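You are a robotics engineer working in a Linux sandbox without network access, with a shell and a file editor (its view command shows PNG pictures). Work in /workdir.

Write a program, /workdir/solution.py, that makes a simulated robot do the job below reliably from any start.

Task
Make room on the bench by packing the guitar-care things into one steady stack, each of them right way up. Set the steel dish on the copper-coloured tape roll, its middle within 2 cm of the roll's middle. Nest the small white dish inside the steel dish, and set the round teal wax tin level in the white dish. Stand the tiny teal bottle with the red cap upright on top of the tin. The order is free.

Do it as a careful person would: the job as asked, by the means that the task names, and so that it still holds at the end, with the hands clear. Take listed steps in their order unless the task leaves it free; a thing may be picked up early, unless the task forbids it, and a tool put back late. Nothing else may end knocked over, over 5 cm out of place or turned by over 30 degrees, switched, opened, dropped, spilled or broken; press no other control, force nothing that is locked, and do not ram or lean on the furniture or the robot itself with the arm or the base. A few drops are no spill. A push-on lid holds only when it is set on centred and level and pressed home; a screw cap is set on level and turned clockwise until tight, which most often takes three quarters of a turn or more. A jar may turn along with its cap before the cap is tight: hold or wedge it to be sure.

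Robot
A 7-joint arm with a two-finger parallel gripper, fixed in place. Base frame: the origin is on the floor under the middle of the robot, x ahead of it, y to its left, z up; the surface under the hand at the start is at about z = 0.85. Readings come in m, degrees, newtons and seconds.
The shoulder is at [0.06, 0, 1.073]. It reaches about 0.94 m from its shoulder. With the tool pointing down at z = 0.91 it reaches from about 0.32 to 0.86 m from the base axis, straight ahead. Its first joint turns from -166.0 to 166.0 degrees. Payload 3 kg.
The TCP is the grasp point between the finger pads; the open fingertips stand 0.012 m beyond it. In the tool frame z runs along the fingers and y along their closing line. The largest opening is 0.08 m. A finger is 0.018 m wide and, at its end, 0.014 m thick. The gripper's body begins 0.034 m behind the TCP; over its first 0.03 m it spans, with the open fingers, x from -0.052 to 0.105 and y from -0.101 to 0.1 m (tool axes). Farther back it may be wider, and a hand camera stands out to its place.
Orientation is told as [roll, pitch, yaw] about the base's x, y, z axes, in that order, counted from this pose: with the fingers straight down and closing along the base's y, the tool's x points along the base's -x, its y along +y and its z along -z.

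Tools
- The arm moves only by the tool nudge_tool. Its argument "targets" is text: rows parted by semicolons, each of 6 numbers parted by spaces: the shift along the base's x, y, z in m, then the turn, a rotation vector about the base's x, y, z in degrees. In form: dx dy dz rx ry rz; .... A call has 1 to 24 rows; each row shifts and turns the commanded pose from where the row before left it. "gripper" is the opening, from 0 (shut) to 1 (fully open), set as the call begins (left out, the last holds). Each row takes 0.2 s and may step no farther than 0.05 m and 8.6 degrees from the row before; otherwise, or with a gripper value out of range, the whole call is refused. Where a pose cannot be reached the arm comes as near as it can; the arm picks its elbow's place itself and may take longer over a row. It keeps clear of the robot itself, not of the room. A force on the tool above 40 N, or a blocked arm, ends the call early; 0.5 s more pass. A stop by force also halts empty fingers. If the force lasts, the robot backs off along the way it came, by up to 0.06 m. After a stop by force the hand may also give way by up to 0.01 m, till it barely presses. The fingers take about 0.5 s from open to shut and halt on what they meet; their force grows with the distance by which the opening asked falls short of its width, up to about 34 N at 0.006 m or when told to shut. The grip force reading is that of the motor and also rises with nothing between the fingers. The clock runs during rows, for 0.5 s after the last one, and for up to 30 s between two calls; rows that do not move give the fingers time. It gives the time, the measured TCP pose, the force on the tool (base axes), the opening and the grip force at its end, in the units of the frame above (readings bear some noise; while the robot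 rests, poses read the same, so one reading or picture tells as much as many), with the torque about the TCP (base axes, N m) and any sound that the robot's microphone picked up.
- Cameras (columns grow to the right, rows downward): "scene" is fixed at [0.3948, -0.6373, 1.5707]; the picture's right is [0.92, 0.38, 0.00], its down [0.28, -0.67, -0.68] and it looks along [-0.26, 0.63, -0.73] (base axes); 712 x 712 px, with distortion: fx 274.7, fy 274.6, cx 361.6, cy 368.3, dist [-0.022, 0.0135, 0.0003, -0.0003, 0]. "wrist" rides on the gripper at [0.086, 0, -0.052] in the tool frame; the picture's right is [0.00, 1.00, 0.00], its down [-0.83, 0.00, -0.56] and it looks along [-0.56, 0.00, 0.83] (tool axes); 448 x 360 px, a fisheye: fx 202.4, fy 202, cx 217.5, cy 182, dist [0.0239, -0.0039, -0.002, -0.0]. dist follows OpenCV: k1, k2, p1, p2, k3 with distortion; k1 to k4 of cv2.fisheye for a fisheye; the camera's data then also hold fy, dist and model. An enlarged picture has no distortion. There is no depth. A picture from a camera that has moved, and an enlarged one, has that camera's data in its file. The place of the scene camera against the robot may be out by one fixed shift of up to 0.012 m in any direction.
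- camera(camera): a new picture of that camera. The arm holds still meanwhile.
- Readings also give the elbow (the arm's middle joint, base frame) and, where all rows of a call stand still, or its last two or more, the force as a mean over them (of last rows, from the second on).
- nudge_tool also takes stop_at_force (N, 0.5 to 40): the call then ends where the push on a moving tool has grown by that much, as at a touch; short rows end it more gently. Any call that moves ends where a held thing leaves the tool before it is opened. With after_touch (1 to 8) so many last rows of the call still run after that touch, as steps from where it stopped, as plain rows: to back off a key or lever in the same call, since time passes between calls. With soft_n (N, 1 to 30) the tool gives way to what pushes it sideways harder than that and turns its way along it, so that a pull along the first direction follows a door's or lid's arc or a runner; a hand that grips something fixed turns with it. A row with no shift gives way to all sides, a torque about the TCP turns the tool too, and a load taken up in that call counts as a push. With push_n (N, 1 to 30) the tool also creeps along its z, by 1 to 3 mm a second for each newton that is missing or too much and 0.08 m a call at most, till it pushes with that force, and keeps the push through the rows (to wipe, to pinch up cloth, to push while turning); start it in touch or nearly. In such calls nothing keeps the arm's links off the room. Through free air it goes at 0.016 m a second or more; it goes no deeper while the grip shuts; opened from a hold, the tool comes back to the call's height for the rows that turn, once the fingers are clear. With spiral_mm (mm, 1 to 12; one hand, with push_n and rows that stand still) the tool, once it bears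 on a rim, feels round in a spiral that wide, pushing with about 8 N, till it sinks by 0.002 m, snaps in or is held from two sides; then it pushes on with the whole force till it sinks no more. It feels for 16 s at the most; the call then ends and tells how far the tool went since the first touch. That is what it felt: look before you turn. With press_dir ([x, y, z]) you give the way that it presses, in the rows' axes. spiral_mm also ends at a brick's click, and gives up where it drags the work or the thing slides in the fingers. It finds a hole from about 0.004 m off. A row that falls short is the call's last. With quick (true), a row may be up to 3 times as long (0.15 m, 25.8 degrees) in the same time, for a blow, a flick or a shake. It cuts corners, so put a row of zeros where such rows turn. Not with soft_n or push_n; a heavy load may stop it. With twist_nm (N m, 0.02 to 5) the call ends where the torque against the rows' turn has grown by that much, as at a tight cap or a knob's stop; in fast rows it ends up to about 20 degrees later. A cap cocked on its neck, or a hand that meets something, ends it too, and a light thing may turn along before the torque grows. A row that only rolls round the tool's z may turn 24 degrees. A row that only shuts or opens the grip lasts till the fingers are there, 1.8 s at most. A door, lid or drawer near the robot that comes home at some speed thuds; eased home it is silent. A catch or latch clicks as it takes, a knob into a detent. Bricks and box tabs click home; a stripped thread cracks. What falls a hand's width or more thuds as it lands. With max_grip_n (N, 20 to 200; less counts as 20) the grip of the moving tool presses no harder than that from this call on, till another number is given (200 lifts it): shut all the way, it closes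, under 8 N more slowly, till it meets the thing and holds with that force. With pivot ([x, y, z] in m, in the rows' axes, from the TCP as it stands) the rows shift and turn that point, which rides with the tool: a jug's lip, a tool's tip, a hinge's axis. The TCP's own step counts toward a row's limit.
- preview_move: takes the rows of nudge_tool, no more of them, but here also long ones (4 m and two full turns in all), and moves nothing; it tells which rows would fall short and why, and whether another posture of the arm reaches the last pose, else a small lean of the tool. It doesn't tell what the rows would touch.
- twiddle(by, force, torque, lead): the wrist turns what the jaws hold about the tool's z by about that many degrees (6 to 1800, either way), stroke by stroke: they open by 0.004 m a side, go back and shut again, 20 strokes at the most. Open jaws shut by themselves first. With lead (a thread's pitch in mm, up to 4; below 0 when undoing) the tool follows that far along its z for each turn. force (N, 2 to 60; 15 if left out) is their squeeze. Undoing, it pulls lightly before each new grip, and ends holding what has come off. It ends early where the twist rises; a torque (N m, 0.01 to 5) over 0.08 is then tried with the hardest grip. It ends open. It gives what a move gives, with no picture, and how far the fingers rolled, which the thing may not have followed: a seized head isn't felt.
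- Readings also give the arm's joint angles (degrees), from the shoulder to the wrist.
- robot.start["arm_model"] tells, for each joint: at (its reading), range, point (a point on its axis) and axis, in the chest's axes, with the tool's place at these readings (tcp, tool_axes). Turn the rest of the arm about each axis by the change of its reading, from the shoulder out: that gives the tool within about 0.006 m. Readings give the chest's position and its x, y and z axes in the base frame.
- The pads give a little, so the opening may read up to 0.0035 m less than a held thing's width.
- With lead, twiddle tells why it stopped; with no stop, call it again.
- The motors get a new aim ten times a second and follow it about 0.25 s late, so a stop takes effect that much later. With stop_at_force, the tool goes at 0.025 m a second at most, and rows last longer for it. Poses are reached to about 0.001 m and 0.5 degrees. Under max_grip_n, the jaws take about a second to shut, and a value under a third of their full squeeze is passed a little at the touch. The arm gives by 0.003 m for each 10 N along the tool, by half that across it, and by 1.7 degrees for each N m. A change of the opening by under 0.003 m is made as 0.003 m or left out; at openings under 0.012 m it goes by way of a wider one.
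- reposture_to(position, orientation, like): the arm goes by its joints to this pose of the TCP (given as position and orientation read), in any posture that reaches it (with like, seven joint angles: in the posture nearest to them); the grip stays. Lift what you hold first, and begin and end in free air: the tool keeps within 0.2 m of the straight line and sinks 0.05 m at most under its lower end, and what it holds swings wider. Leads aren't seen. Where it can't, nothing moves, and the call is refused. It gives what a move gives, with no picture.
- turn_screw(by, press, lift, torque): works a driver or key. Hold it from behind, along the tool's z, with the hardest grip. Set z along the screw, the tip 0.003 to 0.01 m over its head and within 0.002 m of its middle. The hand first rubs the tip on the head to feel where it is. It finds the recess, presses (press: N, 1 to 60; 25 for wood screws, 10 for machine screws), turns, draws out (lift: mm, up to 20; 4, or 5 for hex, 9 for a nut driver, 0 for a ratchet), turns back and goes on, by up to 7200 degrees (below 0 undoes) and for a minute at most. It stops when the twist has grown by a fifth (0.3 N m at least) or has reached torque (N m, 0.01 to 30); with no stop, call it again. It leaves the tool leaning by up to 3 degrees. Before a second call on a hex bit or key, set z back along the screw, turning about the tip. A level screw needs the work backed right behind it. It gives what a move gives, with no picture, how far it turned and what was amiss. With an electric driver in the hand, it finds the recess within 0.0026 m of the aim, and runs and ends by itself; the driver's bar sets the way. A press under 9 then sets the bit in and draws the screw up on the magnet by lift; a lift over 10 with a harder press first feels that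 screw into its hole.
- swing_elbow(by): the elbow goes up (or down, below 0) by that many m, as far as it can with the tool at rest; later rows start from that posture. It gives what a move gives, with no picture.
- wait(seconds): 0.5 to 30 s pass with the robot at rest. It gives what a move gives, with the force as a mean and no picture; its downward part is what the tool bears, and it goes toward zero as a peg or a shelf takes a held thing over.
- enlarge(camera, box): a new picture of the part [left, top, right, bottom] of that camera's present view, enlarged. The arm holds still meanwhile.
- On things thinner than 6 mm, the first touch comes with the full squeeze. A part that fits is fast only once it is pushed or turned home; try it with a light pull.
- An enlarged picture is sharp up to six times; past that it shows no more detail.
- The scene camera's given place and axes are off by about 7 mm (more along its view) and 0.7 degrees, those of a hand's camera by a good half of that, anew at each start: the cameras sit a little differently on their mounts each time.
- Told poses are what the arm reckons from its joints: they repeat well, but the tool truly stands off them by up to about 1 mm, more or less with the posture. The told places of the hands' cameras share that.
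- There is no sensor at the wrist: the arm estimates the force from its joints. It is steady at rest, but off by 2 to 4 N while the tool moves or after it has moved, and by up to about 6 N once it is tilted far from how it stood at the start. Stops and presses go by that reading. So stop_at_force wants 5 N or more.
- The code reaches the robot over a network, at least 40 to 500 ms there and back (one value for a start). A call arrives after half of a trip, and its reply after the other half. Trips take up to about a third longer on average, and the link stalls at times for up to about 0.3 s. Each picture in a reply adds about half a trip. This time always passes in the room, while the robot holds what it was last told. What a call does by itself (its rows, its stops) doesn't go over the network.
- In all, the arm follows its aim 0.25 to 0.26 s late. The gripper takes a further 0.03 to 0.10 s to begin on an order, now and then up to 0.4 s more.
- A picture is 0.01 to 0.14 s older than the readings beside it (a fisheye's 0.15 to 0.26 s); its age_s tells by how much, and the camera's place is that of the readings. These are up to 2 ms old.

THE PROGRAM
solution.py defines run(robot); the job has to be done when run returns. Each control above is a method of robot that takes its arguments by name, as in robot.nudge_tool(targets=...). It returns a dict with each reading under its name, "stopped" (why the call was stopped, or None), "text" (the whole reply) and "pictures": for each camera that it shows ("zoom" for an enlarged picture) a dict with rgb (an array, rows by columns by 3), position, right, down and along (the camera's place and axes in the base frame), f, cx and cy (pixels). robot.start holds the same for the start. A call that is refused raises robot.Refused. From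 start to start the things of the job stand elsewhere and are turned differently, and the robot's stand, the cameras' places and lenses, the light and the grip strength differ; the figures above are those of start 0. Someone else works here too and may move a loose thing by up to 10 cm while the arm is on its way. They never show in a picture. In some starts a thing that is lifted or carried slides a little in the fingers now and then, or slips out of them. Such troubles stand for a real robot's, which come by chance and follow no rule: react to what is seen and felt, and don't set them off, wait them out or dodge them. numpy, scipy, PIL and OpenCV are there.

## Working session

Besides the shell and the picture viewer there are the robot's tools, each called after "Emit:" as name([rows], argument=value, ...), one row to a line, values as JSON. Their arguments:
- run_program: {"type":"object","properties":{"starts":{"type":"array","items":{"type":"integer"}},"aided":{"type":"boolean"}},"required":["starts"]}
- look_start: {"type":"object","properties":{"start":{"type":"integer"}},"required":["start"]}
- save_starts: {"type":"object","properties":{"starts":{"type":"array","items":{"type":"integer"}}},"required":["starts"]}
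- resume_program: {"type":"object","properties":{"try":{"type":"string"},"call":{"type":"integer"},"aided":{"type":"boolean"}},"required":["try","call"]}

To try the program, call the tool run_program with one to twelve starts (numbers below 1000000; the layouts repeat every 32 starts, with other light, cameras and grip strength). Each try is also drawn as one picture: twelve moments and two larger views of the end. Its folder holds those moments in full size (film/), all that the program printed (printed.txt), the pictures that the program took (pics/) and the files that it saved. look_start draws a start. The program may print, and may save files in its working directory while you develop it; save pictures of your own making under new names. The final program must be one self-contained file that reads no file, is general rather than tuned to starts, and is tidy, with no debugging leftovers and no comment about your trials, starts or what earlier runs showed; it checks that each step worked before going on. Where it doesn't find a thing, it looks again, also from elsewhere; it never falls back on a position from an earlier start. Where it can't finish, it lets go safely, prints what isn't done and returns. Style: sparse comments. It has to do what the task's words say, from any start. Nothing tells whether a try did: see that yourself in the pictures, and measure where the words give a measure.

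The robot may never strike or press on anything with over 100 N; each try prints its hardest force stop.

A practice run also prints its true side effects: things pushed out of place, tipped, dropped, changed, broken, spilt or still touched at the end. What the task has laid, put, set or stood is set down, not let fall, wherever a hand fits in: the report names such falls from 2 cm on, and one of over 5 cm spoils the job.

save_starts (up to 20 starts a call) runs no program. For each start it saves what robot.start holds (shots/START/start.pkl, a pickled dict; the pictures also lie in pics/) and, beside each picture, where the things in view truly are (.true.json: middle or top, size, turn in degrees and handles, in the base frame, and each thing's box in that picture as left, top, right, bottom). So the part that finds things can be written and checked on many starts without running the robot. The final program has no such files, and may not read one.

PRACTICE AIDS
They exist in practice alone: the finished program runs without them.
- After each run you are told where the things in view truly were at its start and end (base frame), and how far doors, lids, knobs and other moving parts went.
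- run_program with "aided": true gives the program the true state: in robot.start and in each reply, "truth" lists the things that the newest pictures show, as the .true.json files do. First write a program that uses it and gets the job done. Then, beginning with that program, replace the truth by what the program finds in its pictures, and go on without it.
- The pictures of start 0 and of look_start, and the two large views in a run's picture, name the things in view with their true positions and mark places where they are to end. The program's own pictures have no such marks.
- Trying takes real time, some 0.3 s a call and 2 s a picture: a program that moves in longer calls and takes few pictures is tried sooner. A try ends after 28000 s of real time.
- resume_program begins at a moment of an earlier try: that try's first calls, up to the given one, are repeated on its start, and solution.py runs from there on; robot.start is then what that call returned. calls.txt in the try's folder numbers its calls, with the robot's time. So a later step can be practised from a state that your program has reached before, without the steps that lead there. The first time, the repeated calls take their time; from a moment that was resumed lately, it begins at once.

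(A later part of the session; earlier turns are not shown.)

```bash
cd /workdir; cat > tr.sh <<'E'
#!/bin/bash
# tr.sh RUN pattern nlines [moves]
f=runs/$1/trace.txt
if [ -n "$4" ]; then F='^(easiest|plan_grasp|survey|recover|add_next)'; else F='^(easiest|plan_grasp|survey|recover|add_next|find|release|lift|  #[0-9]+ [^s]*el [0-9.]+ *$)'; fi
awk "/$2/{f=1} f" $f | grep -vE "$F" | grep -vE "'(stop_|gripp)'.* el [0-9.]+ *$" | sed 's/q \[.*el [0-9.]*//' | cut -c1-150 | head -$3
E
chmod +x tr.sh; ./tr.sh 017_start72 "FORCED wax" 70 | grep -v "look_near.*0.85\]" 
```

```text
FORCED wax t near 0.016
Setback: forced slip
look_near wax tin [0.502, -0.074, 0.966] 
    fit wax tin pic 53 sup 0.28 foot [0.5176, -0.0861, 0.8528] tilt 3.0 d [-6.9, 12.4, 2.8] ERR [11.2, -3.6, -39.3] 90
    fit wax tin pic 57 sup 0.47 foot [0.5001, -0.0691, 0.9077] tilt 90.2 d [1.9, -0.6, -3.0] ERR [0.3, -0.2, 0.7] 90
    fit wax tin pic 60 sup 0.31 foot [0.5122, -0.0859, 0.8437] tilt 4.8 d [-7.8, 14.1, -6.3] ERR [4.8, -2.8, -48.3] 90
    fit wax tin pic 64 sup 0.49 foot [0.5112, -0.0904, 0.9089] tilt 89.7 d [-1.1, -0.3, 3.9] ERR [-3.0, 4.8, 2.0] 90
    fit wax tin pic 66 sup 0.07 foot [0.8525, 0.1787, 0.8555] tilt 4.5 d [6.5, 0.7, 5.5] ERR [345.7, 259.5, -36.5] 90
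    fit wax tin pic 67 sup 0.23 foot [0.8697, 0.203, 0.8458] tilt 6.3 d [-0.3, -7.0, -4.2] ERR [361.1, 285.1, -46.3] 90
    fit wax tin pic 68 sup 0.27 foot [0.8129, 0.2189, 0.8549] tilt 5.1 d [-1.1, 0.9, 4.9] ERR [306.4, 302.2, -37.2] 90
    fit wax tin pic 73 sup 0.15 foot [0.8349, -0.0564, 0.8729] tilt 177.2 d [4.9, -0.4, 22.9] ERR [327.3, 25.9, -49.1] 90
    fit wax tin pic 74 sup 0.22 foot [0.874, 0.0057, 0.8401] tilt 1.3 d [-8.0, -0.3, -9.9] ERR [367.4, 87.6, -51.9] 90
look_near wax tin [0.722, -0.074, 0.966] 
    fit wax tin pic 79 sup 0.15 foot [0.837, -0.0528, 0.8721] tilt 169.7 d [8.5, 3.7, 22.1] ERR [329.4, 26.6, -49.7] 90
look_near wax tin [0.612, 0.116, 0.966] 
    fit wax tin pic 84 sup 0.07 foot [0.6273, 0.1844, 0.8572] tilt 2.8 d [10.8, -3.6, 7.2] ERR [121.0, 266.6, -34.8] 90
look_near wax tin [0.392, 0.116, 0.966] 
look_near wax tin [0.282, -0.074, 0.966] 
look_near wax tin [0.392, -0.265, 0.966] 
look_near wax tin [0.612, -0.265, 0.966] 
    fit wax tin pic 107 sup 0.31 foot [0.9284, 0.0558, 0.8504] tilt 6.6 d [-5.6, -4.2, 0.4] ERR [420.3, 136.4, -41.7] 90
    fit wax tin pic 108 sup 0.38 foot [0.8269, 0.2871, 0.8513] tilt 3.5 d [2.9, -0.9, 1.3] ERR [319.6, 368.3, -40.7] 90
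    fit wax tin pic 109 sup 0.28 foot [0.8243, 0.2244, 0.847] tilt 8.4 d [-1.7, 14.4, -3.0] ERR [319.1, 305.2, -45.1] 90
    fit wax tin pic 120 sup 0.27 foot [0.9206, -0.0595, 0.8567] tilt 1.0 d [-5.4, -3.5, 6.7] ERR [413.9, 22.5, -35.3] 90
    fit wax tin pic 121 sup 0.21 foot [0.9453, -0.0373, 0.8897] tilt 174.4 d [1.3, -9.3, 39.7] ERR [439.3, 43.6, -32.2] 90
    fit wax tin pic 122 sup 0.14 foot [0.8255, -0.0493, 0.8802] tilt 173.6 d [-34.5, -25.3, 30.2] ERR [320.0, 31.9, -41.7] 90
Setback: the wax tin is nowhere to be seen
look_near wax tin [0.502, -0.074, 0.966] 
    fit wax tin pic 127 sup 0.29 foot [0.5183, -0.0863, 0.8497] tilt 3.1 d [-10.2, 6.2, -0.3] ERR [12.1, -4.0, -42.4] 90
    fit wax tin pic 131 sup 0.47 foot [0.5006, -0.0692, 0.9073] tilt 89.9 d [1.3, -0.3, -1.8] ERR [0.8, -0.3, 0.3] 90
    fit wax tin pic 134 sup 0.30 foot [0.5155, -0.0837, 0.8345] tilt 3.2 d [-8.5, 14.3, -15.5] ERR [8.3, -2.5, -57.5] 90
    fit wax tin pic 138 sup 0.56 foot [0.4958, -0.0689, 0.9172] tilt 91.2 d [-3.8, 0.2, 9.0] ERR [-4.0, -0.1, 9.9] 90
found wax t t91 z0.917 (90 0.907)
  pose [0.5105, -0.0988, 0.9237] [134.3, -10.9, -40.8, 0.0] cost 1.68
    fit wax tin pic 139 sup 0.75 foot [0.5001, -0.0678, 0.9072] tilt 90.9 d [4.3, 1.1, -10.0] ERR [0.4, 1.0, -0.0] 90
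    fit wax tin pic 140 sup 0.73 foot [0.4999, -0.0683, 0.9072] tilt 89.7 d [-0.2, -0.4, 0.0] ERR [0.2, 0.6, 0.3] 90
take  
  #315 696.9  {'stop_': 7} [0.5156, -0.099, 0.9171] [-13.3, -40.4, 126.9] op 0.0636 F [1.3, 2.4, 3.5]  stopped in row 2: the force on the tool changed
Setback: the wax tin isn't in the fingers
look_near wax tin [0.5, -0.068, 0.907] 
    fit wax tin pic 142 sup 0.32 foot [0.5168, -0.0564, 0.8493] tilt 9.2 d [-1.1, 9.9, -0.7] ERR [11.6, 7.5, -42.9] 90
    fit wax tin pic 146 sup 0.58 foot [0.5141, -0.0533, 0.9072] tilt 90.0 d [1.0, 0.7, 0.1] ERR [-0.3, -0.1, 0.2] 90
found wax t t90 z0.907 (90 0.907)
  pose [0.4881, -0.0739, 0.9144] [54.0, -10.9, -39.6, 0.0] cost 3.06
    fit wax tin pic 147 sup 0.68 foot [0.5159, -0.0522, 0.9068] tilt 90.8 d [1.8, 1.1, -0.4] ERR [1.5, 1.0, -0.4] 90
    fit wax tin pic 148 sup 0.76 foot [0.5158, -0.0525, 0.9083] tilt 92.5 d [-0.0, -0.2, 1.5] ERR [1.4, 0.9, 0.6] 90
take  
put 
  pose [0.509, -0.0706, 0.9185] [88.9, 0.7, 52.1, 0.0] cost 3.23
    fit wax tin pic 149 sup 0.00 foot [0.5123, -0.079, 0.9573] tilt 7.4 d [5.3, 0.6, 10.3] ERR [-12.2, -15.1, 65.2] 90
    fit wax tin pic 149 sup 0.00 foot [0.5139, -0.0686, 0.9606] tilt 24.7 d [6.9, 10.9, 13.6] ERR [-11.8, -12.9, 67.3] 90
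Setback: the wax tin has shifted in the fingers
look_near wax tin [0.51, -0.07, 0.98] 
    fit wax tin pic 151 sup 0.30 foot [0.5335, -0.0633, 0.8517] tilt 7.4 d [-4.6, 5.1, 1.7] ERR [6.5, -1.3, -40.5] 90
    fit wax tin pic 155 sup 0.52 foot [0.537, -0.0702, 0.907] tilt 90.4 d [-0.1, 0.7, -0.9] ERR [-0.3, 0.4, -0.1] 90
found wax t t90 z0.907 (90 0.907)
  pose [0.5105, -0.0502, 0.9139] [-24.9, -10.9, -39.9, 0.0] cost 3.13
    fit wax tin pic 156 sup 0.74 foot [0.5379, -0.0714, 0.9069] tilt 90.7 d [1.0, -1.2, -0.1] ERR [0.6, -0.8, -0.3] 90
    fit wax tin pic 157 sup 0.81 foot [0.5381, -0.0717, 0.9076] tilt 92.1 d [0.2, -0.3, 0.8] ERR [0.9, -1.0, 0.1] 90
take  
  #362 825.1  {'stop_': 7} [0.5119, -0.0514, 0.916] [-12.6, -39.6, -27.1] op 0.0639 F [0.9, -0.3, 2.4]  stopped in row 2: the force on the tool change
Setback: the wax tin isn't in the fingers
look_near wax tin [0.538, -0.072, 0.908] 
    fit wax tin pic 159 sup 0.33 foot [0.5522, -0.0796, 0.8554] tilt 4.1 d [-11.9, 6.1, 5.4] ERR [10.6, 6.3, -36.7] 90
```

```bash
cd /workdir; ./tr.sh 017_start74 "FORCED oil" 60
```

```text
FORCED oil b near 0.039
Setback: forced slip
look_near oil bottle [0.527, -0.052, 0.988] 
look_near oil bottle [0.482, 0.165, 0.85] 
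    fit oil bottle pic 80 sup 0.06 foot [0.4676, 0.1398, 0.8515] tilt 5.3 d [4.6, 2.3, 1.5] ERR [-11.5, 17.1, 12.5] 90
    fit oil bottle pic 84 sup 0.81 foot [0.4845, 0.1007, 0.8596] tilt 88.5 d [1.4, 0.7, -3.3] ERR [2.2, 0.2, -1.8] 90
found oil b t89 z0.860 (90 0.862)
  pose [0.4788, 0.1249, 0.8668] [-93.4, 0.0, 1.5, 0.0] cost 3.24
    fit oil bottle pic 85 sup 0.79 foot [0.4829, 0.1008, 0.8624] tilt 90.4 d [-1.5, 0.1, 2.7] ERR [1.0, 0.4, 0.2] 90
    fit oil bottle pic 86 sup 0.83 foot [0.4829, 0.1007, 0.8619] tilt 90.0 d [-0.1, -0.1, -0.5] ERR [0.9, 0.3, -0.1] 90
take  
put 
Setback: the oil bottle has to be taken another way
park
  pose [0.3745, 0.2724, 0.8797] [99.1, -0.0, 50.0, 0.0] cost 4.90
  #257 460.6  {'stop_': 5} [0.3751, 0.2724, 0.8806] [0.1, 49.9, 140.0] op 0.0219 F [0.9, -0.2, 1.6]  stopped in row 8: the force on the tool changed b
take_stock
    fit wax tin pic 88 sup 0.84 foot [0.5398, -0.0768, 0.8838] tilt 4.4 d [1.8, 0.4, -1.2] ERR [2.3, 0.2, -1.3] 5
look_near oil bottle [0.366, 0.28, 0.858] 
    fit oil bottle pic 90 sup 0.25 foot [0.3782, 0.2531, 0.8417] tilt 6.6 d [-1.8, 7.0, -8.3] ERR [4.5, -13.2, 2.6] 90
    fit oil bottle pic 94 sup 0.91 foot [0.3599, 0.2814, 0.86] tilt 88.2 d [-0.2, 0.2, 1.1] ERR [1.1, 1.0, -1.2] 90
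found oil b t88 z0.861 (90 0.862)
  pose [0.3785, 0.2626, 0.8672] [95.3, -0.0, -13.2, 0.0] cost 2.10
    fit oil bottle pic 95 sup 0.87 foot [0.3593, 0.2807, 0.8621] tilt 90.2 d [-0.6, -0.6, 2.0] ERR [0.8, 0.5, -0.0] 90
    fit oil bottle pic 96 sup 0.88 foot [0.359, 0.2808, 0.8615] tilt 89.7 d [-0.3, 0.0, -0.5] ERR [0.4, 0.6, -0.4] 90
take  
put 
Setback: the oil bottle has to be taken another way
park
  pose [0.373, 0.2724, 0.8804] [99.0, -0.0, 55.0, 0.0] cost 2.98
  #293 533.6  {'stop_': 5} [0.3731, 0.2725, 0.881] [-0.1, 54.9, 139.6] op 0.022 F [-0.1, -0.4, 2.6]  stopped in row 9: the force on the tool changed b
take_stock
    fit wax tin pic 98 sup 0.84 foot [0.5396, -0.0768, 0.8839] tilt 4.4 d [-0.2, 0.0, -1.1] ERR [2.1, 0.3, -1.1] 5
look_near oil bottle [0.37, 0.275, 0.854] 
    fit oil bottle pic 100 sup 0.88 foot [0.3677, 0.281, 0.849] tilt 0.3 d [1.5, 0.7, -1.0] ERR [1.7, 0.9, -0.9] 0
    fit oil bottle pic 104 sup 0.86 foot [0.3682, 0.2811, 0.8484] tilt 0.3 d [0.2, 0.2, -1.2] ERR [2.1, 1.1, -1.5] 0
  pose [0.3671, 0.2801, 0.8965] [179.0, -0.0, 14.0, 0.0] cost 0.70
    fit oil bottle pic 105 sup 0.93 foot [0.3673, 0.2802, 0.8491] tilt 0.2 d [-0.9, -0.9, 0.7] ERR [1.4, 0.3, -0.8] 0
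    fit oil bottle pic 106 sup 0.86 foot [0.3675, 0.2805, 0.8502] tilt 0.3 d [0.1, 0.3, 1.0] ERR [1.5, 0.6, 0.3] 0
take  
put 
  pose [0.54, -0.0758, 0.9632] [89.0, -0.0, 14.2, 0.0] cost 0.22
    fit oil bottle pic 107 sup 0.87 foot [0.5411, -0.0751, 0.9277] tilt 0.3 d [1.7, 1.3, -0.2] ERR [1.0, -0.2, -0.2] 0
    fit wax tin pic 107 sup 0.73 foot [0.5387, -0.0769, 0.8852] tilt 5.1 d [-0.9, -0.1, 0.2] ERR [1.2, 0.3, 0.1] 5
Setback: the stack is no longer as it was
park
  pose [0.3765, 0.269, 0.8985] [99.6, 0.2, 14.3, 0.0] cost 0.32
  #332 617.9  {'stop_': 5} [0.3772, 0.2689, 0.8984] [0.1, 14.5, 139.8] op 0.0137 F [-0.4, 0.8, 0.4]  stopped in row 9: the force on the tool changed b
take_stock
    fit wax tin pic 109 sup 0.84 foot [0.5397, -0.0768, 0.8837] tilt 4.4 d [0.1, -0.0, -1.3] ERR [2.2, 0.2, -1.4] 5
look_near oil bottle [0.378, 0.27, 0.85] 
    fit oil bottle pic 111 sup 0.92 foot [0.3782, 0.2699, 0.8495] tilt 0.4 d [-0.1, 1.0, -0.5] ERR [1.1, 0.8, -0.4] 0
    fit oil bottle pic 115 sup 0.89 foot [0.3786, 0.2691, 0.8488] tilt 0.4 d [0.5, 0.1, -1.8] ERR [1.4, 0.1, -1.1] 0
  pose [0.3774, 0.2681, 0.8969] [181.0, -0.0, 14.0, 0.0] cost 0.70
    fit oil bottle pic 116 sup 0.95 foot [0.3778, 0.2688, 0.8493] tilt 0.2 d [-0.8, -0.3, 0.5] ERR [0.8, -0.1, -0.6] 0
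    fit oil bottle pic 117 sup 0.88 foot [0.3777, 0.269, 0.8503] tilt 0.3 d [-0.1, 0.1, 0.9] ERR [0.8, 0.1, 0.4] 0
take  
put 
  pose [0.5399, -0.0758, 0.9632] [89.0, 0.0, 14.3, 0.0] cost 0.23
    fit oil bottle pic 118 sup 0.85 foot [0.541, -0.0763, 0.9277] tilt 0.7 d [1.0, 0.9, -0.3] ERR [0.9, -0.1, 0.8] 1
```

```bash
cd /workdir && ls && wc -l src/* && cat build.sh && cat src/1_shapes.py
```

```text
base.py
bench.py
build.sh
cases.pkl
clear.py
dev.py
ed.py
final.py
harness.py
he2.npy
ov.py
pics
runs
shots
showlog.py
shp.py
solution.py
src
src_v1
src_v2
start0
t2.py
t3.py
t4.py
t5.py
tarm.py
tclr.py
tcoarse.py
tfall.py
tfit.py
tfit2.py
tlow.py
tpaint.py
tplan.py
tprof.py
tr.sh
tref.py
trel.py
trel2.py
tsurv.py
ttin.py
tvar.py
v
vis.py
  137 src/1_shapes.py
  430 src/2_vision.py
  171 src/3_arm.py
   83 src/4_eyes.py
  419 src/5_job.py
 1240 total
#!/bin/bash
cd /workdir; cat src/*.py > final.py
if [ "$1" = dev ]; then cat final.py harness.py > solution.py; [ -n "$2" ] && echo "def _plan(rng): return $2" >> solution.py; else cp final.py solution.py; fi
python3 -c "import solution" && wc -l final.py
"""Stacks the steel dish, the white dish, the wax tin and the oil bottle on the copper tape roll."""
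import time
from dataclasses import dataclass

import cv2
import numpy as np
from scipy.ndimage import distance_transform_edt
from scipy.optimize import least_squares
from scipy.spatial import cKDTree
from scipy.spatial.transform import Rotation

BENCH = 0.85
SHOULDER = np.array([0.06, 0.0])
UP = np.array([0.0, 0.0, 1.0])
DOWN = np.diag([-1.0, 1.0, -1.0])
FULL_OPENING = 0.08
TIP = 0.012
CRUISE = BENCH + 0.16
SURE = 0.5
SETTLE = 0.3


@dataclass(frozen=True)
class Shape:
    """A round thing. Rings are (radius, height over its foot), in m."""
    name: str
    profile: tuple
    creases: tuple
    hollow: tuple = ()
    seat: float = 0.0  # height of the next thing's foot over this one's

    @property
    def radius(self):
        return max(r for r, _ in self.profile)

    @property
    def height(self):
        return self.profile[-1][1]


TAPE = Shape("tape roll", ((0.045, 0), (0.045, 0.025)), (1,), ((0.038, 0.025),), 0.015)
STEEL = Shape("steel dish", ((0.043, 0.012), (0.0499, 0.0301)), (0, 1),
              ((0.046, 0.028), (0.0417, 0.0136)), 0.014)
WHITE = Shape("white dish", ((0.0255, 0.0005), (0.034, 0.029)), (0, 1), ((0.0327, 0.0292),), 0.006)
TIN = Shape("wax tin", ((0.0214, 0), (0.024, 0.002), (0.024, 0.0217), (0.025, 0.0222), (0.025, 0.028),
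                        (0.023, 0.030)), (0, 1, 3, 4, 5), (), 0.030)
BOTTLE = Shape("oil bottle", ((0.0100, 0), (0.0116, 0.002), (0.0116, 0.030), (0.0074, 0.035), (0.0074, 0.0442),
                              (0.006, 0.0462)), (3, 5))
STACK = (TAPE, STEEL, WHITE, TIN, BOTTLE)


@dataclass
class Place:
    """Where a thing is: the middle of its foot, its axis, and how much of its outline was seen."""
    shape: Shape
    foot: np.ndarray
    axis: np.ndarray
    support: float = 0.0

    @property
    def top(self):
        return self.foot + self.shape.height * self.axis

    @property
    def middle(self):
        return self.foot + self.shape.height / 2 * self.axis

    @property
    def tilt(self):
        return angle_between(self.axis, UP)

    @property
    def lowest(self):
        slope = np.hypot(*self.axis[:2])
        return min(self.foot[2] + h * self.axis[2] - r * slope for r, h in self.shape.profile)

    def gaps(self, points):
        """The distance of each point from the thing, taken as a solid cylinder; below 0 inside it."""
        along = (points - self.middle) @ self.axis
        out = np.linalg.norm(points - self.middle - along[..., None] * self.axis, axis=-1) - self.shape.radius
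        up = abs(along) - self.shape.height / 2
        return np.hypot(np.maximum(out, 0), np.maximum(up, 0)) + np.minimum(np.maximum(out, up), 0)


def unit(v):
    return v / np.maximum(np.linalg.norm(v, axis=-1, keepdims=True), 1e-12)


def angle_between(a, b):
    return float(np.degrees(np.arccos(np.clip(unit(a) @ unit(b), -1, 1))))


def turn(axis, degrees):
    return Rotation.from_rotvec(np.asarray(axis, float) * degrees, degrees=True).as_matrix()


def turn_vector(matrix):
    return Rotation.from_matrix(matrix).as_rotvec(degrees=True)


def swing(a, b):
    """The least turn that takes direction a to direction b."""
    return turn(unit(np.cross(a, b) + [1e-9, 0, 0]), angle_between(a, b))


def heading(degrees):
    return np.array([np.cos(np.radians(degrees)), np.sin(np.radians(degrees)), 0.0])


def spokes_round(axis, count):
    return np.array([heading(360 * i / count) for i in range(count)]) @ swing(UP, axis).T


def bearing(point):
    return float(np.degrees(np.arctan2(point[1] - SHOULDER[1], point[0] - SHOULDER[0])))


def apart(a, b):
    return float(np.hypot(a[0] - b[0], a[1] - b[1]))


def at_height(point, z):
    return np.array([point[0], point[1], z])


def blur(picture, sigma):
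    return cv2.GaussianBlur(picture, (0, 0), sigma)


def ramp(x, low, high):
    return np.clip((x - low) / (high - low), 0, 1)


def upright(shape, point, z=BENCH):
    return Place(shape, at_height(point, z), UP)
```

```bash
cd /workdir && cat src/2_vision.py
```

```text
class View:
    """A picture with its camera, and the hand that may stand in front of it."""

    def __init__(self, picture, mount=np.zeros(6), hand=None):
        self.rgb = np.ascontiguousarray(picture["rgb"])
        axes = np.column_stack([picture[k] for k in ("right", "down", "along")])
        self.centre = np.asarray(picture["position"]) + axes @ mount[:3]
        self.axes = axes @ Rotation.from_rotvec(mount[3:]).as_matrix()
        self.focal = np.array([picture["f"], picture.get("fy", picture["f"])])
        self.origin = np.array([picture["cx"], picture["cy"]])
        self.dist = np.asarray(picture.get("dist", np.zeros(5)), float)
        self.fisheye = picture.get("model") == "fisheye"
        self.size = np.array(self.rgb.shape[1::-1])
        self.hand = hand
        self.smooth = blur(self.rgb.astype(np.float32), 0.8)

    def project(self, points):
        x, y, z = np.moveaxis((points - self.centre) @ self.axes, -1, 0)
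        if self.fisheye:
            r = np.maximum(np.hypot(x, y), 1e-9)
            a = np.arctan2(r, z)
            gain = a * np.polyval([*self.dist[3::-1], 1], a * a) / r
            flat = np.stack([x * gain, y * gain], -1)
        else:
            k1, k2, p1, p2, k3 = self.dist
            x, y = x / np.maximum(z, 1e-3), y / np.maximum(z, 1e-3)
            r2 = x * x + y * y
            gain = np.polyval([k3, k2, k1, 1], np.minimum(r2, 4))
            flat = np.stack([x * gain + 2 * p1 * x * y + p2 * (r2 + 2 * x * x),
                             y * gain + 2 * p2 * x * y + p1 * (r2 + 2 * y * y)], -1)
        return flat * self.focal + self.origin

    def shows(self, points):
        pixels = self.project(points)
        seen = np.all((pixels > 2) & (pixels < self.size - 3), -1)
        seen &= (points - self.centre) @ self.axes[:, 2] > 0.01
        if self.fisheye:
            seen &= np.linalg.norm(pixels - self.size / 2, axis=-1) < self.size[0] / 2 - 8
        return seen & ~self.behind_hand(points)

    def behind_hand(self, points):
        hidden = np.zeros(points.shape[:-1], bool)
        if self.hand is None:
            return hidden
        pose, opening = self.hand
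        boxes = [((-0.024, -0.105, -0.1), (0.024, 0.105, -0.033))]
        for side in (-1, 1):
            for inner, outer, back, front in ((-0.0005, 0.016, -0.008, 0.013), (0.005, 0.03, -0.034, -0.006)):
                ys = sorted(side * (opening / 2 + np.array([inner, outer])))
                boxes.append(((-0.011, ys[0], back), (0.011, ys[1], front)))
        start = (self.centre - pose.tcp) @ pose.axes
        rays = (points - self.centre) @ pose.axes + 1e-9
        for low, high in boxes:
            a, b = (low - start) / rays, (high - start) / rays
            enter, leave = np.minimum(a, b).max(-1), np.maximum(a, b).min(-1)
            hidden |= (enter < leave) & (enter < 1) & (leave > 0)
        return hidden

    def sample(self, pixels):
        pixels = np.clip(pixels, -1e4, 1e4).astype(np.float32)
        return cv2.remap(self.smooth, pixels[..., 0], pixels[..., 1], cv2.INTER_LINEAR,
                         borderMode=cv2.BORDER_REPLICATE)

    def slide(self, points, z):
        """Where the rays through these points reach the height z."""
        return points + (self.centre - points) * (z - points[..., 2:]) / (self.centre[2] - points[..., 2:])

    def colours(self, points):
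        return self.sample(self.project(points))

    def plan(self, middle, half, z, cell):
        """The picture laid on a level square: its points, their colours and which are in view."""
        steps = np.arange(-half, half + cell / 2, cell)
        x, y = np.meshgrid(middle[0] + steps, middle[1] + steps)
        points = np.stack([x, y, np.full_like(x, z)], -1)
        return points, self.colours(points), self.shows(points)


def tones(rgb):
    """Lightness, warmth (red over blue) and greenness (green over red), as logarithms."""
    r, g, b = np.moveaxis(np.log(rgb + np.float32(10)), -1, 0)
    return (r + g + b) / 3, r - b, g - r


def tealness(rgb):
    _, warm, green = tones(rgb)
    return ramp(green, 0.04, 0.16) * ramp(warm + green, -0.45, -0.3)


def redness(rgb):
    _, warm, green = tones(rgb)
    glare = 0.3 * ramp(rgb[..., 0], 200, 250)
    return ramp(glare - green, 0.45, 0.7) * ramp(warm + green, 0.3, 0.12)


def paint(view, place):
    """How well, from 0 to 1, the tin or the bottle has its colours there."""
    def share(hue, radius, *heights):
        rings = np.reshape(heights, (-1, 1, 1)) * place.axis + radius * spokes_round(place.axis, 12)
        seen = view.shows(place.foot + rings)
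        return (hue(view.colours(place.foot + rings)) * seen).sum() / max(seen.sum(), 1)

    if place.shape is BOTTLE:
        return min(share(tealness, 0.01, 0.005, 0.015, 0.027), share(redness, 0.004, 0.038, 0.043))
    return share(tealness, 0.022, 0.003, 0.015, 0.028) if place.shape is TIN else 1.0


def label(view, place):
    """From -1 to 1: whether the tin shows lettering on its top, or none on its foot."""
    facing = unit(view.centre - place.middle) @ place.axis
    if place.shape is not TIN or abs(facing) < 0.2:
        return 0.0
    grid = np.moveaxis(np.mgrid[-12:13, -12:13, :1], 0, -1)[:, :, 0] * 0.001 @ swing(UP, place.axis).T
    reds = np.log(view.colours((place.top if facing > 0 else place.foot) + grid)[..., 0] + 30)
    return np.sign(facing) * (2 * ramp(np.percentile(reds - blur(reds, 4), 92), 0.015, 0.045) - 1)


def spot_round(view, shape, middle, half, z=BENCH):
    """Likely places of an upright dish, roll or tin, from its rim and colour: (score, place)."""
    cell = 0.002
    points, rgb, seen = view.plan(middle, half + 0.08, z + shape.height, cell)
    rgb = blur(rgb, 0.6)
    logs = np.log(rgb + 20)
    dx, dy = (cv2.Sobel(logs, cv2.CV_32F, *order, scale=1 / 8) for order in ((1, 0), (0, 1)))
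    even, odd, power = (dx * dx - dy * dy).sum(-1), 2 * (dx * dy).sum(-1), (dx * dx + dy * dy).sum(-1)
    weight = cv2.erode(seen.astype(np.float32), np.ones((5, 5))) / (power + 0.05 ** 2)
    steps = np.arange(-40, 41) * cell
    radii, angles = np.hypot(*np.meshgrid(steps, steps)), np.arctan2(steps[:, None], steps[None])

    def mean(field, inner, outer, pattern=1):
        band = (radii >= inner) & (radii <= outer)
        return cv2.filter2D(field.astype(np.float32), -1, (band * pattern / band.sum()).astype(np.float32))

    r = shape.radius
    edge = (r - (0.009 if shape in (TAPE, STEEL) else 0.003), r + 0.002)
    score = mean(even * weight, *edge, np.cos(2 * angles)) + mean(odd * weight, *edge, np.sin(2 * angles))
    light, warm, _ = tones(rgb)
    teal, copper = tealness(rgb), ramp(warm, 0.6, 0.9)
    core = mean(light, 0, 0.7 * r)
    lift = core - mean(light, r + 0.004, r + 0.014)
    if shape is TAPE:
        glare = ramp(mean(light, r - 0.006, r - 0.001) - core, 0.3, 0.6)
        score *= np.maximum(ramp(mean(copper, r - 0.006, r - 0.001), 0.1, 0.5), glare)
        score *= ramp(mean(copper, r + 0.006, r + 0.016), 0.9, 0.5)
    elif shape is TIN:
        score *= ramp(mean(teal, 0, r), 0.15, 0.5) * ramp(mean(teal, r + 0.004, r + 0.014), 0.8, 0.5)
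    else:
        score *= ramp(lift, *((0.05, 0.3) if shape is WHITE else (-0.3, 0.1)))
        score *= ramp(mean(copper, 0, r), 0.5, 0.25) * ramp(mean(teal, 0, r), 0.9, 0.6)
    return [(s, upright(shape, p, z)) for s, p in peaks(score, points, middle, half, 0.1)]


def spot_bottle(view, middle, half, z=BENCH):
    """Likely places of the bottle, as a small red patch beside a teal one: (score, place)."""
    cell = 0.0015
    points, rgb, seen = view.plan(middle, half + 0.04, z + 0.042, cell)
    red, teal = redness(rgb) * seen, tealness(rgb) * seen
    near, wide = (blur(red, s / cell) for s in (0.005, 0.02))
    beside = cv2.dilate(blur(teal, 0.003 / cell),
                        cv2.getStructuringElement(cv2.MORPH_ELLIPSE, (31, 31)))
    score = (near - 1.5 * wide) * (0.3 + 0.7 * ramp(beside, 0.05, 0.4))
    return [(s, upright(BOTTLE, p, z)) for s, p in peaks(score, points, middle, half, 0.05)]


def spot(view, shape, middle, half, z=BENCH):
    if shape is BOTTLE:
        return spot_bottle(view, middle, half, z)
    return spot_round(view, shape, middle, half, z)


def peaks(score, points, middle, half, least):
    score = score * (np.linalg.norm(points[..., :2] - middle[:2], axis=-1) <= half)
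    found = (score > least) & (score == cv2.dilate(score, np.ones((25, 25))))
    return sorted(zip(score[found].tolist(), points[found]), key=lambda s: -s[0])[:4]


def shaded_by(place, points, eye):
    """Which points the thing hides from the eye."""
    radii, heights = np.transpose(place.shape.profile)
    levels = np.union1d(heights, np.linspace(heights[0], heights[-1], 12))
    rays = eye - points
    along = (levels - ((points - place.foot) @ place.axis)[:, None]) / (rays @ place.axis + 1e-9)[:, None]
    off = points[:, None] + along[..., None] * rays[:, None] - place.foot - levels[:, None] * place.axis
    return np.any((along > 0.002) & (np.linalg.norm(off, axis=-1) < np.interp(levels, heights, radii) - 3e-4), 1)


def outline(place, view, others=()):
    """Points and tangents of the edges of a thing that the view should show."""
    shape, axis = place.shape, place.axis
    eye = view.centre - place.foot
    up = eye @ axis
    out = np.linalg.norm(eye - up * axis) + 1e-9
    first = (eye - up * axis) / out
    second = np.cross(axis, first)
    angles = np.linspace(0, 2 * np.pi, 72, endpoint=False)[:, None]
    spokes = np.cos(angles) * first + np.sin(angles) * second
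    profile = [(0, shape.profile[0][1]), *shape.profile, (0, shape.height)]
    walls = list(zip(profile, profile[1:]))
    facing = [(h1 - h0) * (out * np.cos(angles[:, 0]) - r0) > (r1 - r0) * (up - h0) for (r0, h0), (r1, h1) in walls]
    parts = []
    for i, (r, h) in enumerate(shape.profile):
        keep = (facing[i] | facing[i + 1]) if i in shape.creases else (facing[i] ^ facing[i + 1])
        parts.append((place.foot + h * axis + r * spokes[keep], np.cross(axis, spokes[keep])))
    for (r0, h0), (r1, h1) in walls[1:-1]:
        cosine = (r0 + (r1 - r0) / (h1 - h0) * (up - h0)) / out
        if abs(cosine) < 1:
            for side in (-1, 1):
                spoke = cosine * first + side * np.sqrt(1 - cosine ** 2) * second
                ends = place.foot + h0 * axis + r0 * spoke, place.foot + h1 * axis + r1 * spoke
                line = np.linspace(*ends, int((h1 - h0) / min(0.002, shape.radius / 12)) + 2)[1:-1]
                parts.append((line, np.tile(unit(ends[1] - ends[0]), (len(line), 1))))
    points, tangents = (np.vstack(p) for p in zip(*parts))
    keep = ~shaded_by(place, points, view.centre)
    points, tangents = points[keep], tangents[keep]
    for r, h in shape.hollow:
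        ring = place.foot + h * axis + r * spokes
        exits = ring + (view.centre - ring) * (shape.height - h) / (up - h) - place.top
        keep = (np.linalg.norm(exits, axis=1) < shape.radius - 0.001) & (up > shape.height)
        points, tangents = np.vstack([points, ring[keep]]), np.vstack([tangents, np.cross(axis, spokes[keep])])
    keep = view.shows(points)
    for other in others:
        keep &= ~shaded_by(other, points, view.centre)
    return points[keep], tangents[keep]


def edge_offsets(view, pixels, normals, reach):
    """Offsets in px and strengths (0 to 1) of the four best edges across each outline point."""
    step = 0.5
    offsets = np.arange(-np.ceil(reach) - 2, np.ceil(reach) + 2.1, step)
    line = pixels[:, None] + offsets[:, None] * normals[:, None]
    along = (normals[:, ::-1] * [-1, 1])[:, None]
    strip = sum(view.sample(line + k * along) for k in (-2, 0, 2)) / 3 + 30
    rise = strip[:, 2:] - strip[:, :-2]
    slope, contrast = np.linalg.norm(rise, axis=-1), ((rise[:, 1:-1] / strip[:, 2:-2]) ** 2).sum(-1)
    before, here, after = slope[:, :-2], slope[:, 1:-1], slope[:, 2:]
    strength = np.where((here > before) & (here >= after), contrast / (contrast + 0.04 ** 2), 0)
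    exact = offsets[2:-2] + step * (after - before) / np.maximum(2 * (2 * here - before - after), 1e-9)
    best = np.argsort(-strength, axis=1)[:, :4]
    return np.take_along_axis(exact, best, 1), np.take_along_axis(strength, best, 1)


def best_change(effect, offsets, strengths, sharp, done, rng):
    """The change, in units of its leeway, that lays most outline points on edges."""
    count, freedoms = effect.shape

    def weights(changes):
        miss = (offsets - (changes @ effect.T)[..., None]) / sharp
        return strengths * np.exp(-0.5 * miss ** 2)

    def rating(changes):
        return weights(changes).max(-1).sum(-1) - 0.5 * ((changes + done) ** 2).sum(-1)

    def solve(rows, values, weight):
        lhs = np.swapaxes(rows * weight[..., None], -1, -2) / sharp ** 2
        rhs = lhs @ values[..., None] - done[:, None]
        return np.linalg.solve(lhs @ rows + np.eye(freedoms), rhs)[..., 0]

    odds = strengths.ravel() + 1e-9
    draw = rng.choice(odds.size, (1500, freedoms), p=odds / odds.sum())
    changes = solve(effect[draw // offsets.shape[1]], offsets.ravel()[draw], np.ones(draw.shape))
    changes = np.vstack([np.zeros(freedoms), changes[np.argsort(-rating(changes))[:24]]])
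    for _ in range(8):
        weight = weights(changes)
        changes = solve(effect, offsets[np.arange(count), weight.argmax(-1)], weight.max(-1))
    return changes[np.argmax(rating(changes))]


def evidence(view, place, others, reach):
    """How moving and turning the thing would shift its outline, and the edges near that outline."""
    points, tangents = outline(place, view, others)
    if len(points) < 16:
        return None
    pixels = view.project(points)
    normals = unit(view.project(points + 1e-4 * tangents) - pixels)[:, ::-1] * [-1, 1]
    moves = [*np.eye(3), *(np.cross(a, points - place.top) for a in np.eye(3))]
    effect = np.column_stack([((view.project(points + 1e-4 * m) - pixels) * normals).sum(1) for m in moves])
    return effect * 1e4, *edge_offsets(view, pixels, normals, reach)


def fit(views, guess, shift, lean, others=()):
    """Moves the guess, with a leeway of shift (m) and lean (degrees), till its outline lies on edges."""
    leeway = np.r_[np.broadcast_to(shift, 3), np.radians(np.broadcast_to(lean, 3))]
    place, done = Place(guess.shape, guess.foot, guess.axis), np.zeros(6)
    pixel = np.linalg.norm(views[0].centre - guess.top) / views[0].focal[0]
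    widest = 2 * max(leeway[:3].max(), 0.03 * leeway[3:].max(), 0.001)
    rng = np.random.default_rng(0)
    for reach, sharp in ((widest, widest / 12), (widest / 2, widest / 25), (0.002, 2e-4), (0.001, 2e-4)):
        parts = [evidence(view, place, others, reach / pixel) for view in views]
        if not all(parts):
            return place
        effect, offsets, strengths = (np.vstack(part) for part in zip(*parts))
        effect, sharp = effect * leeway, max(sharp / pixel, 0.7)
        change = best_change(effect, offsets, strengths, sharp, done, rng)
        done, step = done + change, change * leeway
        axis = Rotation.from_rotvec(step[3:]).apply(place.axis)
        place = Place(place.shape, place.top + step[:3] - place.shape.height * axis, axis)
    hit = abs(offsets - (effect @ change)[:, None]) < 1.5 * sharp
    place.support = float((strengths * hit).max(1).mean() * ramp(paint(views[0], place), 0.1, 0.3))
    return place


def best_fit(view, guess, shift, lean, others=()):
    """The best of several fits, begun at and around the guess."""
    rng = np.random.default_rng(0)
    best = fit([view], guess, shift, lean, others)
    for _ in range(5):
        if best.support > 0.72:
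            break
        axis = turn(rng.normal(0, 0.5, 3), lean) @ guess.axis
        start = Place(guess.shape, guess.foot + rng.normal(0, 0.5, 3) * shift, axis)
        best = max(best, fit([view], start, shift, lean, others), key=lambda place: place.support)
    if best.support > 0 and label(view, best) < -0.5:
        return fit([view], Place(best.shape, best.top, -best.axis), shift, lean, others)
    return best


def bench_normal(view, middle):
    """The direction across the bench, away from the robot, from the straight edges around a point."""
    _, rgb, seen = view.plan(middle, 0.25, BENCH + 0.03, 0.002)
    light = blur(tones(rgb)[0], 1.5)
    dx, dy = (cv2.Scharr(light, cv2.CV_32F, *order, scale=1 / 32) for order in ((1, 0), (0, 1)))
    weight = ramp(np.hypot(dx, dy), 0.03, 0.1) * cv2.erode(seen.astype(np.float32), np.ones((9, 9)))
    turns = np.round(np.degrees(np.arctan2(dy, dx)) - bearing(middle) + 45).astype(int) % 90
    votes = np.bincount(turns.ravel(), weight.ravel(), 90)
    return bearing(middle) + np.convolve(votes, np.ones(5), "same").argmax() - 45


class Survey:
    """What stands around a point, from the edges on which three views agree."""

    def __init__(self, views, middle):
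        self.views, self.middle = views, middle
        first = views[0]
        ground, _, _ = first.plan(middle, 0.18, BENCH + 0.02, 0.0015)
        levels = np.arange(BENCH - 0.012, BENCH + 0.14, 0.003)

        def detail(view, z):
            logs = np.log(view.colours(first.slide(ground, z)) + 30)
            return logs - blur(logs, 2.5)

        def mismatch(a, b):
            return (blur(((a - b) ** 2).sum(-1), 2) + 1e-4) / (blur((a * a + b * b).sum(-1), 2) + 1e-4)

        model = detail(first, BENCH)
        costs = np.array([np.mean([mismatch(model, detail(view, z)) for view in views[1:]], 0) for z in levels])
        best, cost = costs.argmin(0), costs.min(0)
        rival = np.where(abs(np.arange(len(levels))[:, None, None] - best) > 3, costs, np.inf).min(0)
        points = first.slide(ground, levels[best][..., None])
        sure = (cost < 0.35) & (rival > 1.5 * cost + 0.05) & (best > 0) & (best < len(levels) - 1)
        sure &= np.all([view.shows(points) for view in views], 0)
        slope = sum((g * g).sum(-1) for g in np.gradient(model, axis=(0, 1)))
        self.points = points[sure & (slope > 0.03 * cv2.dilate(slope, np.ones((19, 19))))]
        self.edges = points[sure & (slope > 0.5 * cv2.dilate(slope, np.ones((9, 9))))]

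    def guesses(self, shape):
        """Places, in any attitude, that the thing may have."""
        if shape is BOTTLE:
            return self.colour_guesses(shape, redness, 0.041, 0.004)
        return self.colour_guesses(shape, tealness, 0.015, 0.012) if shape is TIN else self.rim_guesses(shape)

    def colour_guesses(self, shape, hue, height, size):
        """The point at that height on the thing's axis is where all views see the hue; the axis suits its paint."""
        first = self.views[0]
        points, rgb, seen = first.plan(self.middle, 0.18, BENCH + 0.025, 0.0015)
        patches = blur(hue(rgb) * seen, size / 0.0015) - blur(hue(rgb) * seen, 4 * size / 0.0015)
        disc = np.random.default_rng(0).normal(0, 1.5 * size, (500, 3)) * [1, 1, 0]
        axes = [turn(spoke, tilt) @ UP for tilt in range(0, 181, 20)
                for spoke in spokes_round(UP, 1 + int(20 * np.sin(np.radians(tilt))))]
        for _, point in peaks(patches, points, self.middle, 0.18, 0.1)[:2]:
            sheets = first.slide(point + disc, np.arange(BENCH + 0.008, BENCH + 0.12, 0.002)[:, None, None])
            level = np.std([hue(view.colours(sheets)) for view in self.views], 0).mean(1).argmin()
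            places = [Place(shape, sheets[level].mean(0) - height * axis, axis) for axis in axes]
            yield from sorted(places, key=lambda place: -sum(paint(view, place) for view in self.views))[:12]

    def likeliest(self, shape, upright_guesses, stack):
        """The place that suits all views best; standing upright has the benefit of the doubt."""
        places = [fit(self.views, guess, 0.004, 3, stack) for guess in upright_guesses]
        places += [fit(self.views, guess, 0.004, 10, stack) for guess in self.guesses(shape)
                   if guess.lowest > BENCH - 0.02]

        def credit(place):
            return place.support + 0.08 * (place.tilt < 6) + 0.04 * sum(label(view, place) for view in self.views)

        return max((p for p in places if p.support > SURE and p.lowest > BENCH - 0.008), key=credit, default=None)

    def rim_guesses(self, shape):
        """Circles of the thing's size through the edges, taken as its top or its foot."""
        if len(self.edges) < 30:
            return
        radius, tree = shape.radius, cKDTree(self.edges)
        a, b, c = np.random.default_rng(0).choice(self.edges, (3, 1000000))
        u, v = b - a, c - a
        normals = np.cross(u, v)
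        area = (normals ** 2).sum(1, keepdims=True) + 1e-15
        inward = np.cross((u * u).sum(1)[:, None] * v - (v * v).sum(1)[:, None] * u, normals) / (2 * area)
        keep = (abs(np.linalg.norm(inward, axis=1) / radius - 1) < 0.08) & (area[:, 0] > radius ** 4)
        middles, normals, spokes = (a + inward)[keep], unit(normals[keep]), unit(inward[keep])
        rings = [middles + radius * (x * spokes + y * np.cross(normals, spokes)) for x, y, _ in spokes_round(UP, 24)]
        scores = np.exp(-(tree.query(rings)[0] / 0.004) ** 2).mean(0)
        for _ in range(4):
            if scores.max(initial=0) < 0.25:
                return
            middle, normal = middles[scores.argmax()], normals[scores.argmax()]
            scores[(np.linalg.norm(middles - middle, axis=1) < 0.01) & (abs(normals @ normal) > 0.93)] = 0
            for axis in (normal, -normal):
                yield Place(shape, middle - shape.height * axis, axis)
                yield Place(shape, middle, axis)


class Relief:
    """The free room around some known things; whatever else a survey saw is taken to reach down to the bench."""
    CELL = 0.003
    SIZE = (141, 141, 60)

    def __init__(self, survey, *known):
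        self.corner = at_height(known[0].foot, BENCH) - [0.21, 0.21, 0]
        points = survey.points[survey.points[:, 2] > BENCH + 0.012]
        points = points[np.all([place.gaps(points) > 0.008 for place in known], 0)]
        tops = np.zeros(self.SIZE[:2])
        np.maximum.at(tops, self.index(points)[:2], points[:, 2])
        depth = tops[..., None] - BENCH - self.CELL * np.arange(self.SIZE[2])
        self.field = self.CELL * distance_transform_edt(depth < 0) - np.maximum(depth, 0)

    def index(self, points):
        cells = np.round((points - self.corner) / self.CELL).astype(int)
        return tuple(np.clip(cells, 0, np.array(self.SIZE) - 1).T)

    def room(self, points):
        """The least distance of the points from anything; below 0 inside it."""
        return self.field[self.index(points)].min()
```

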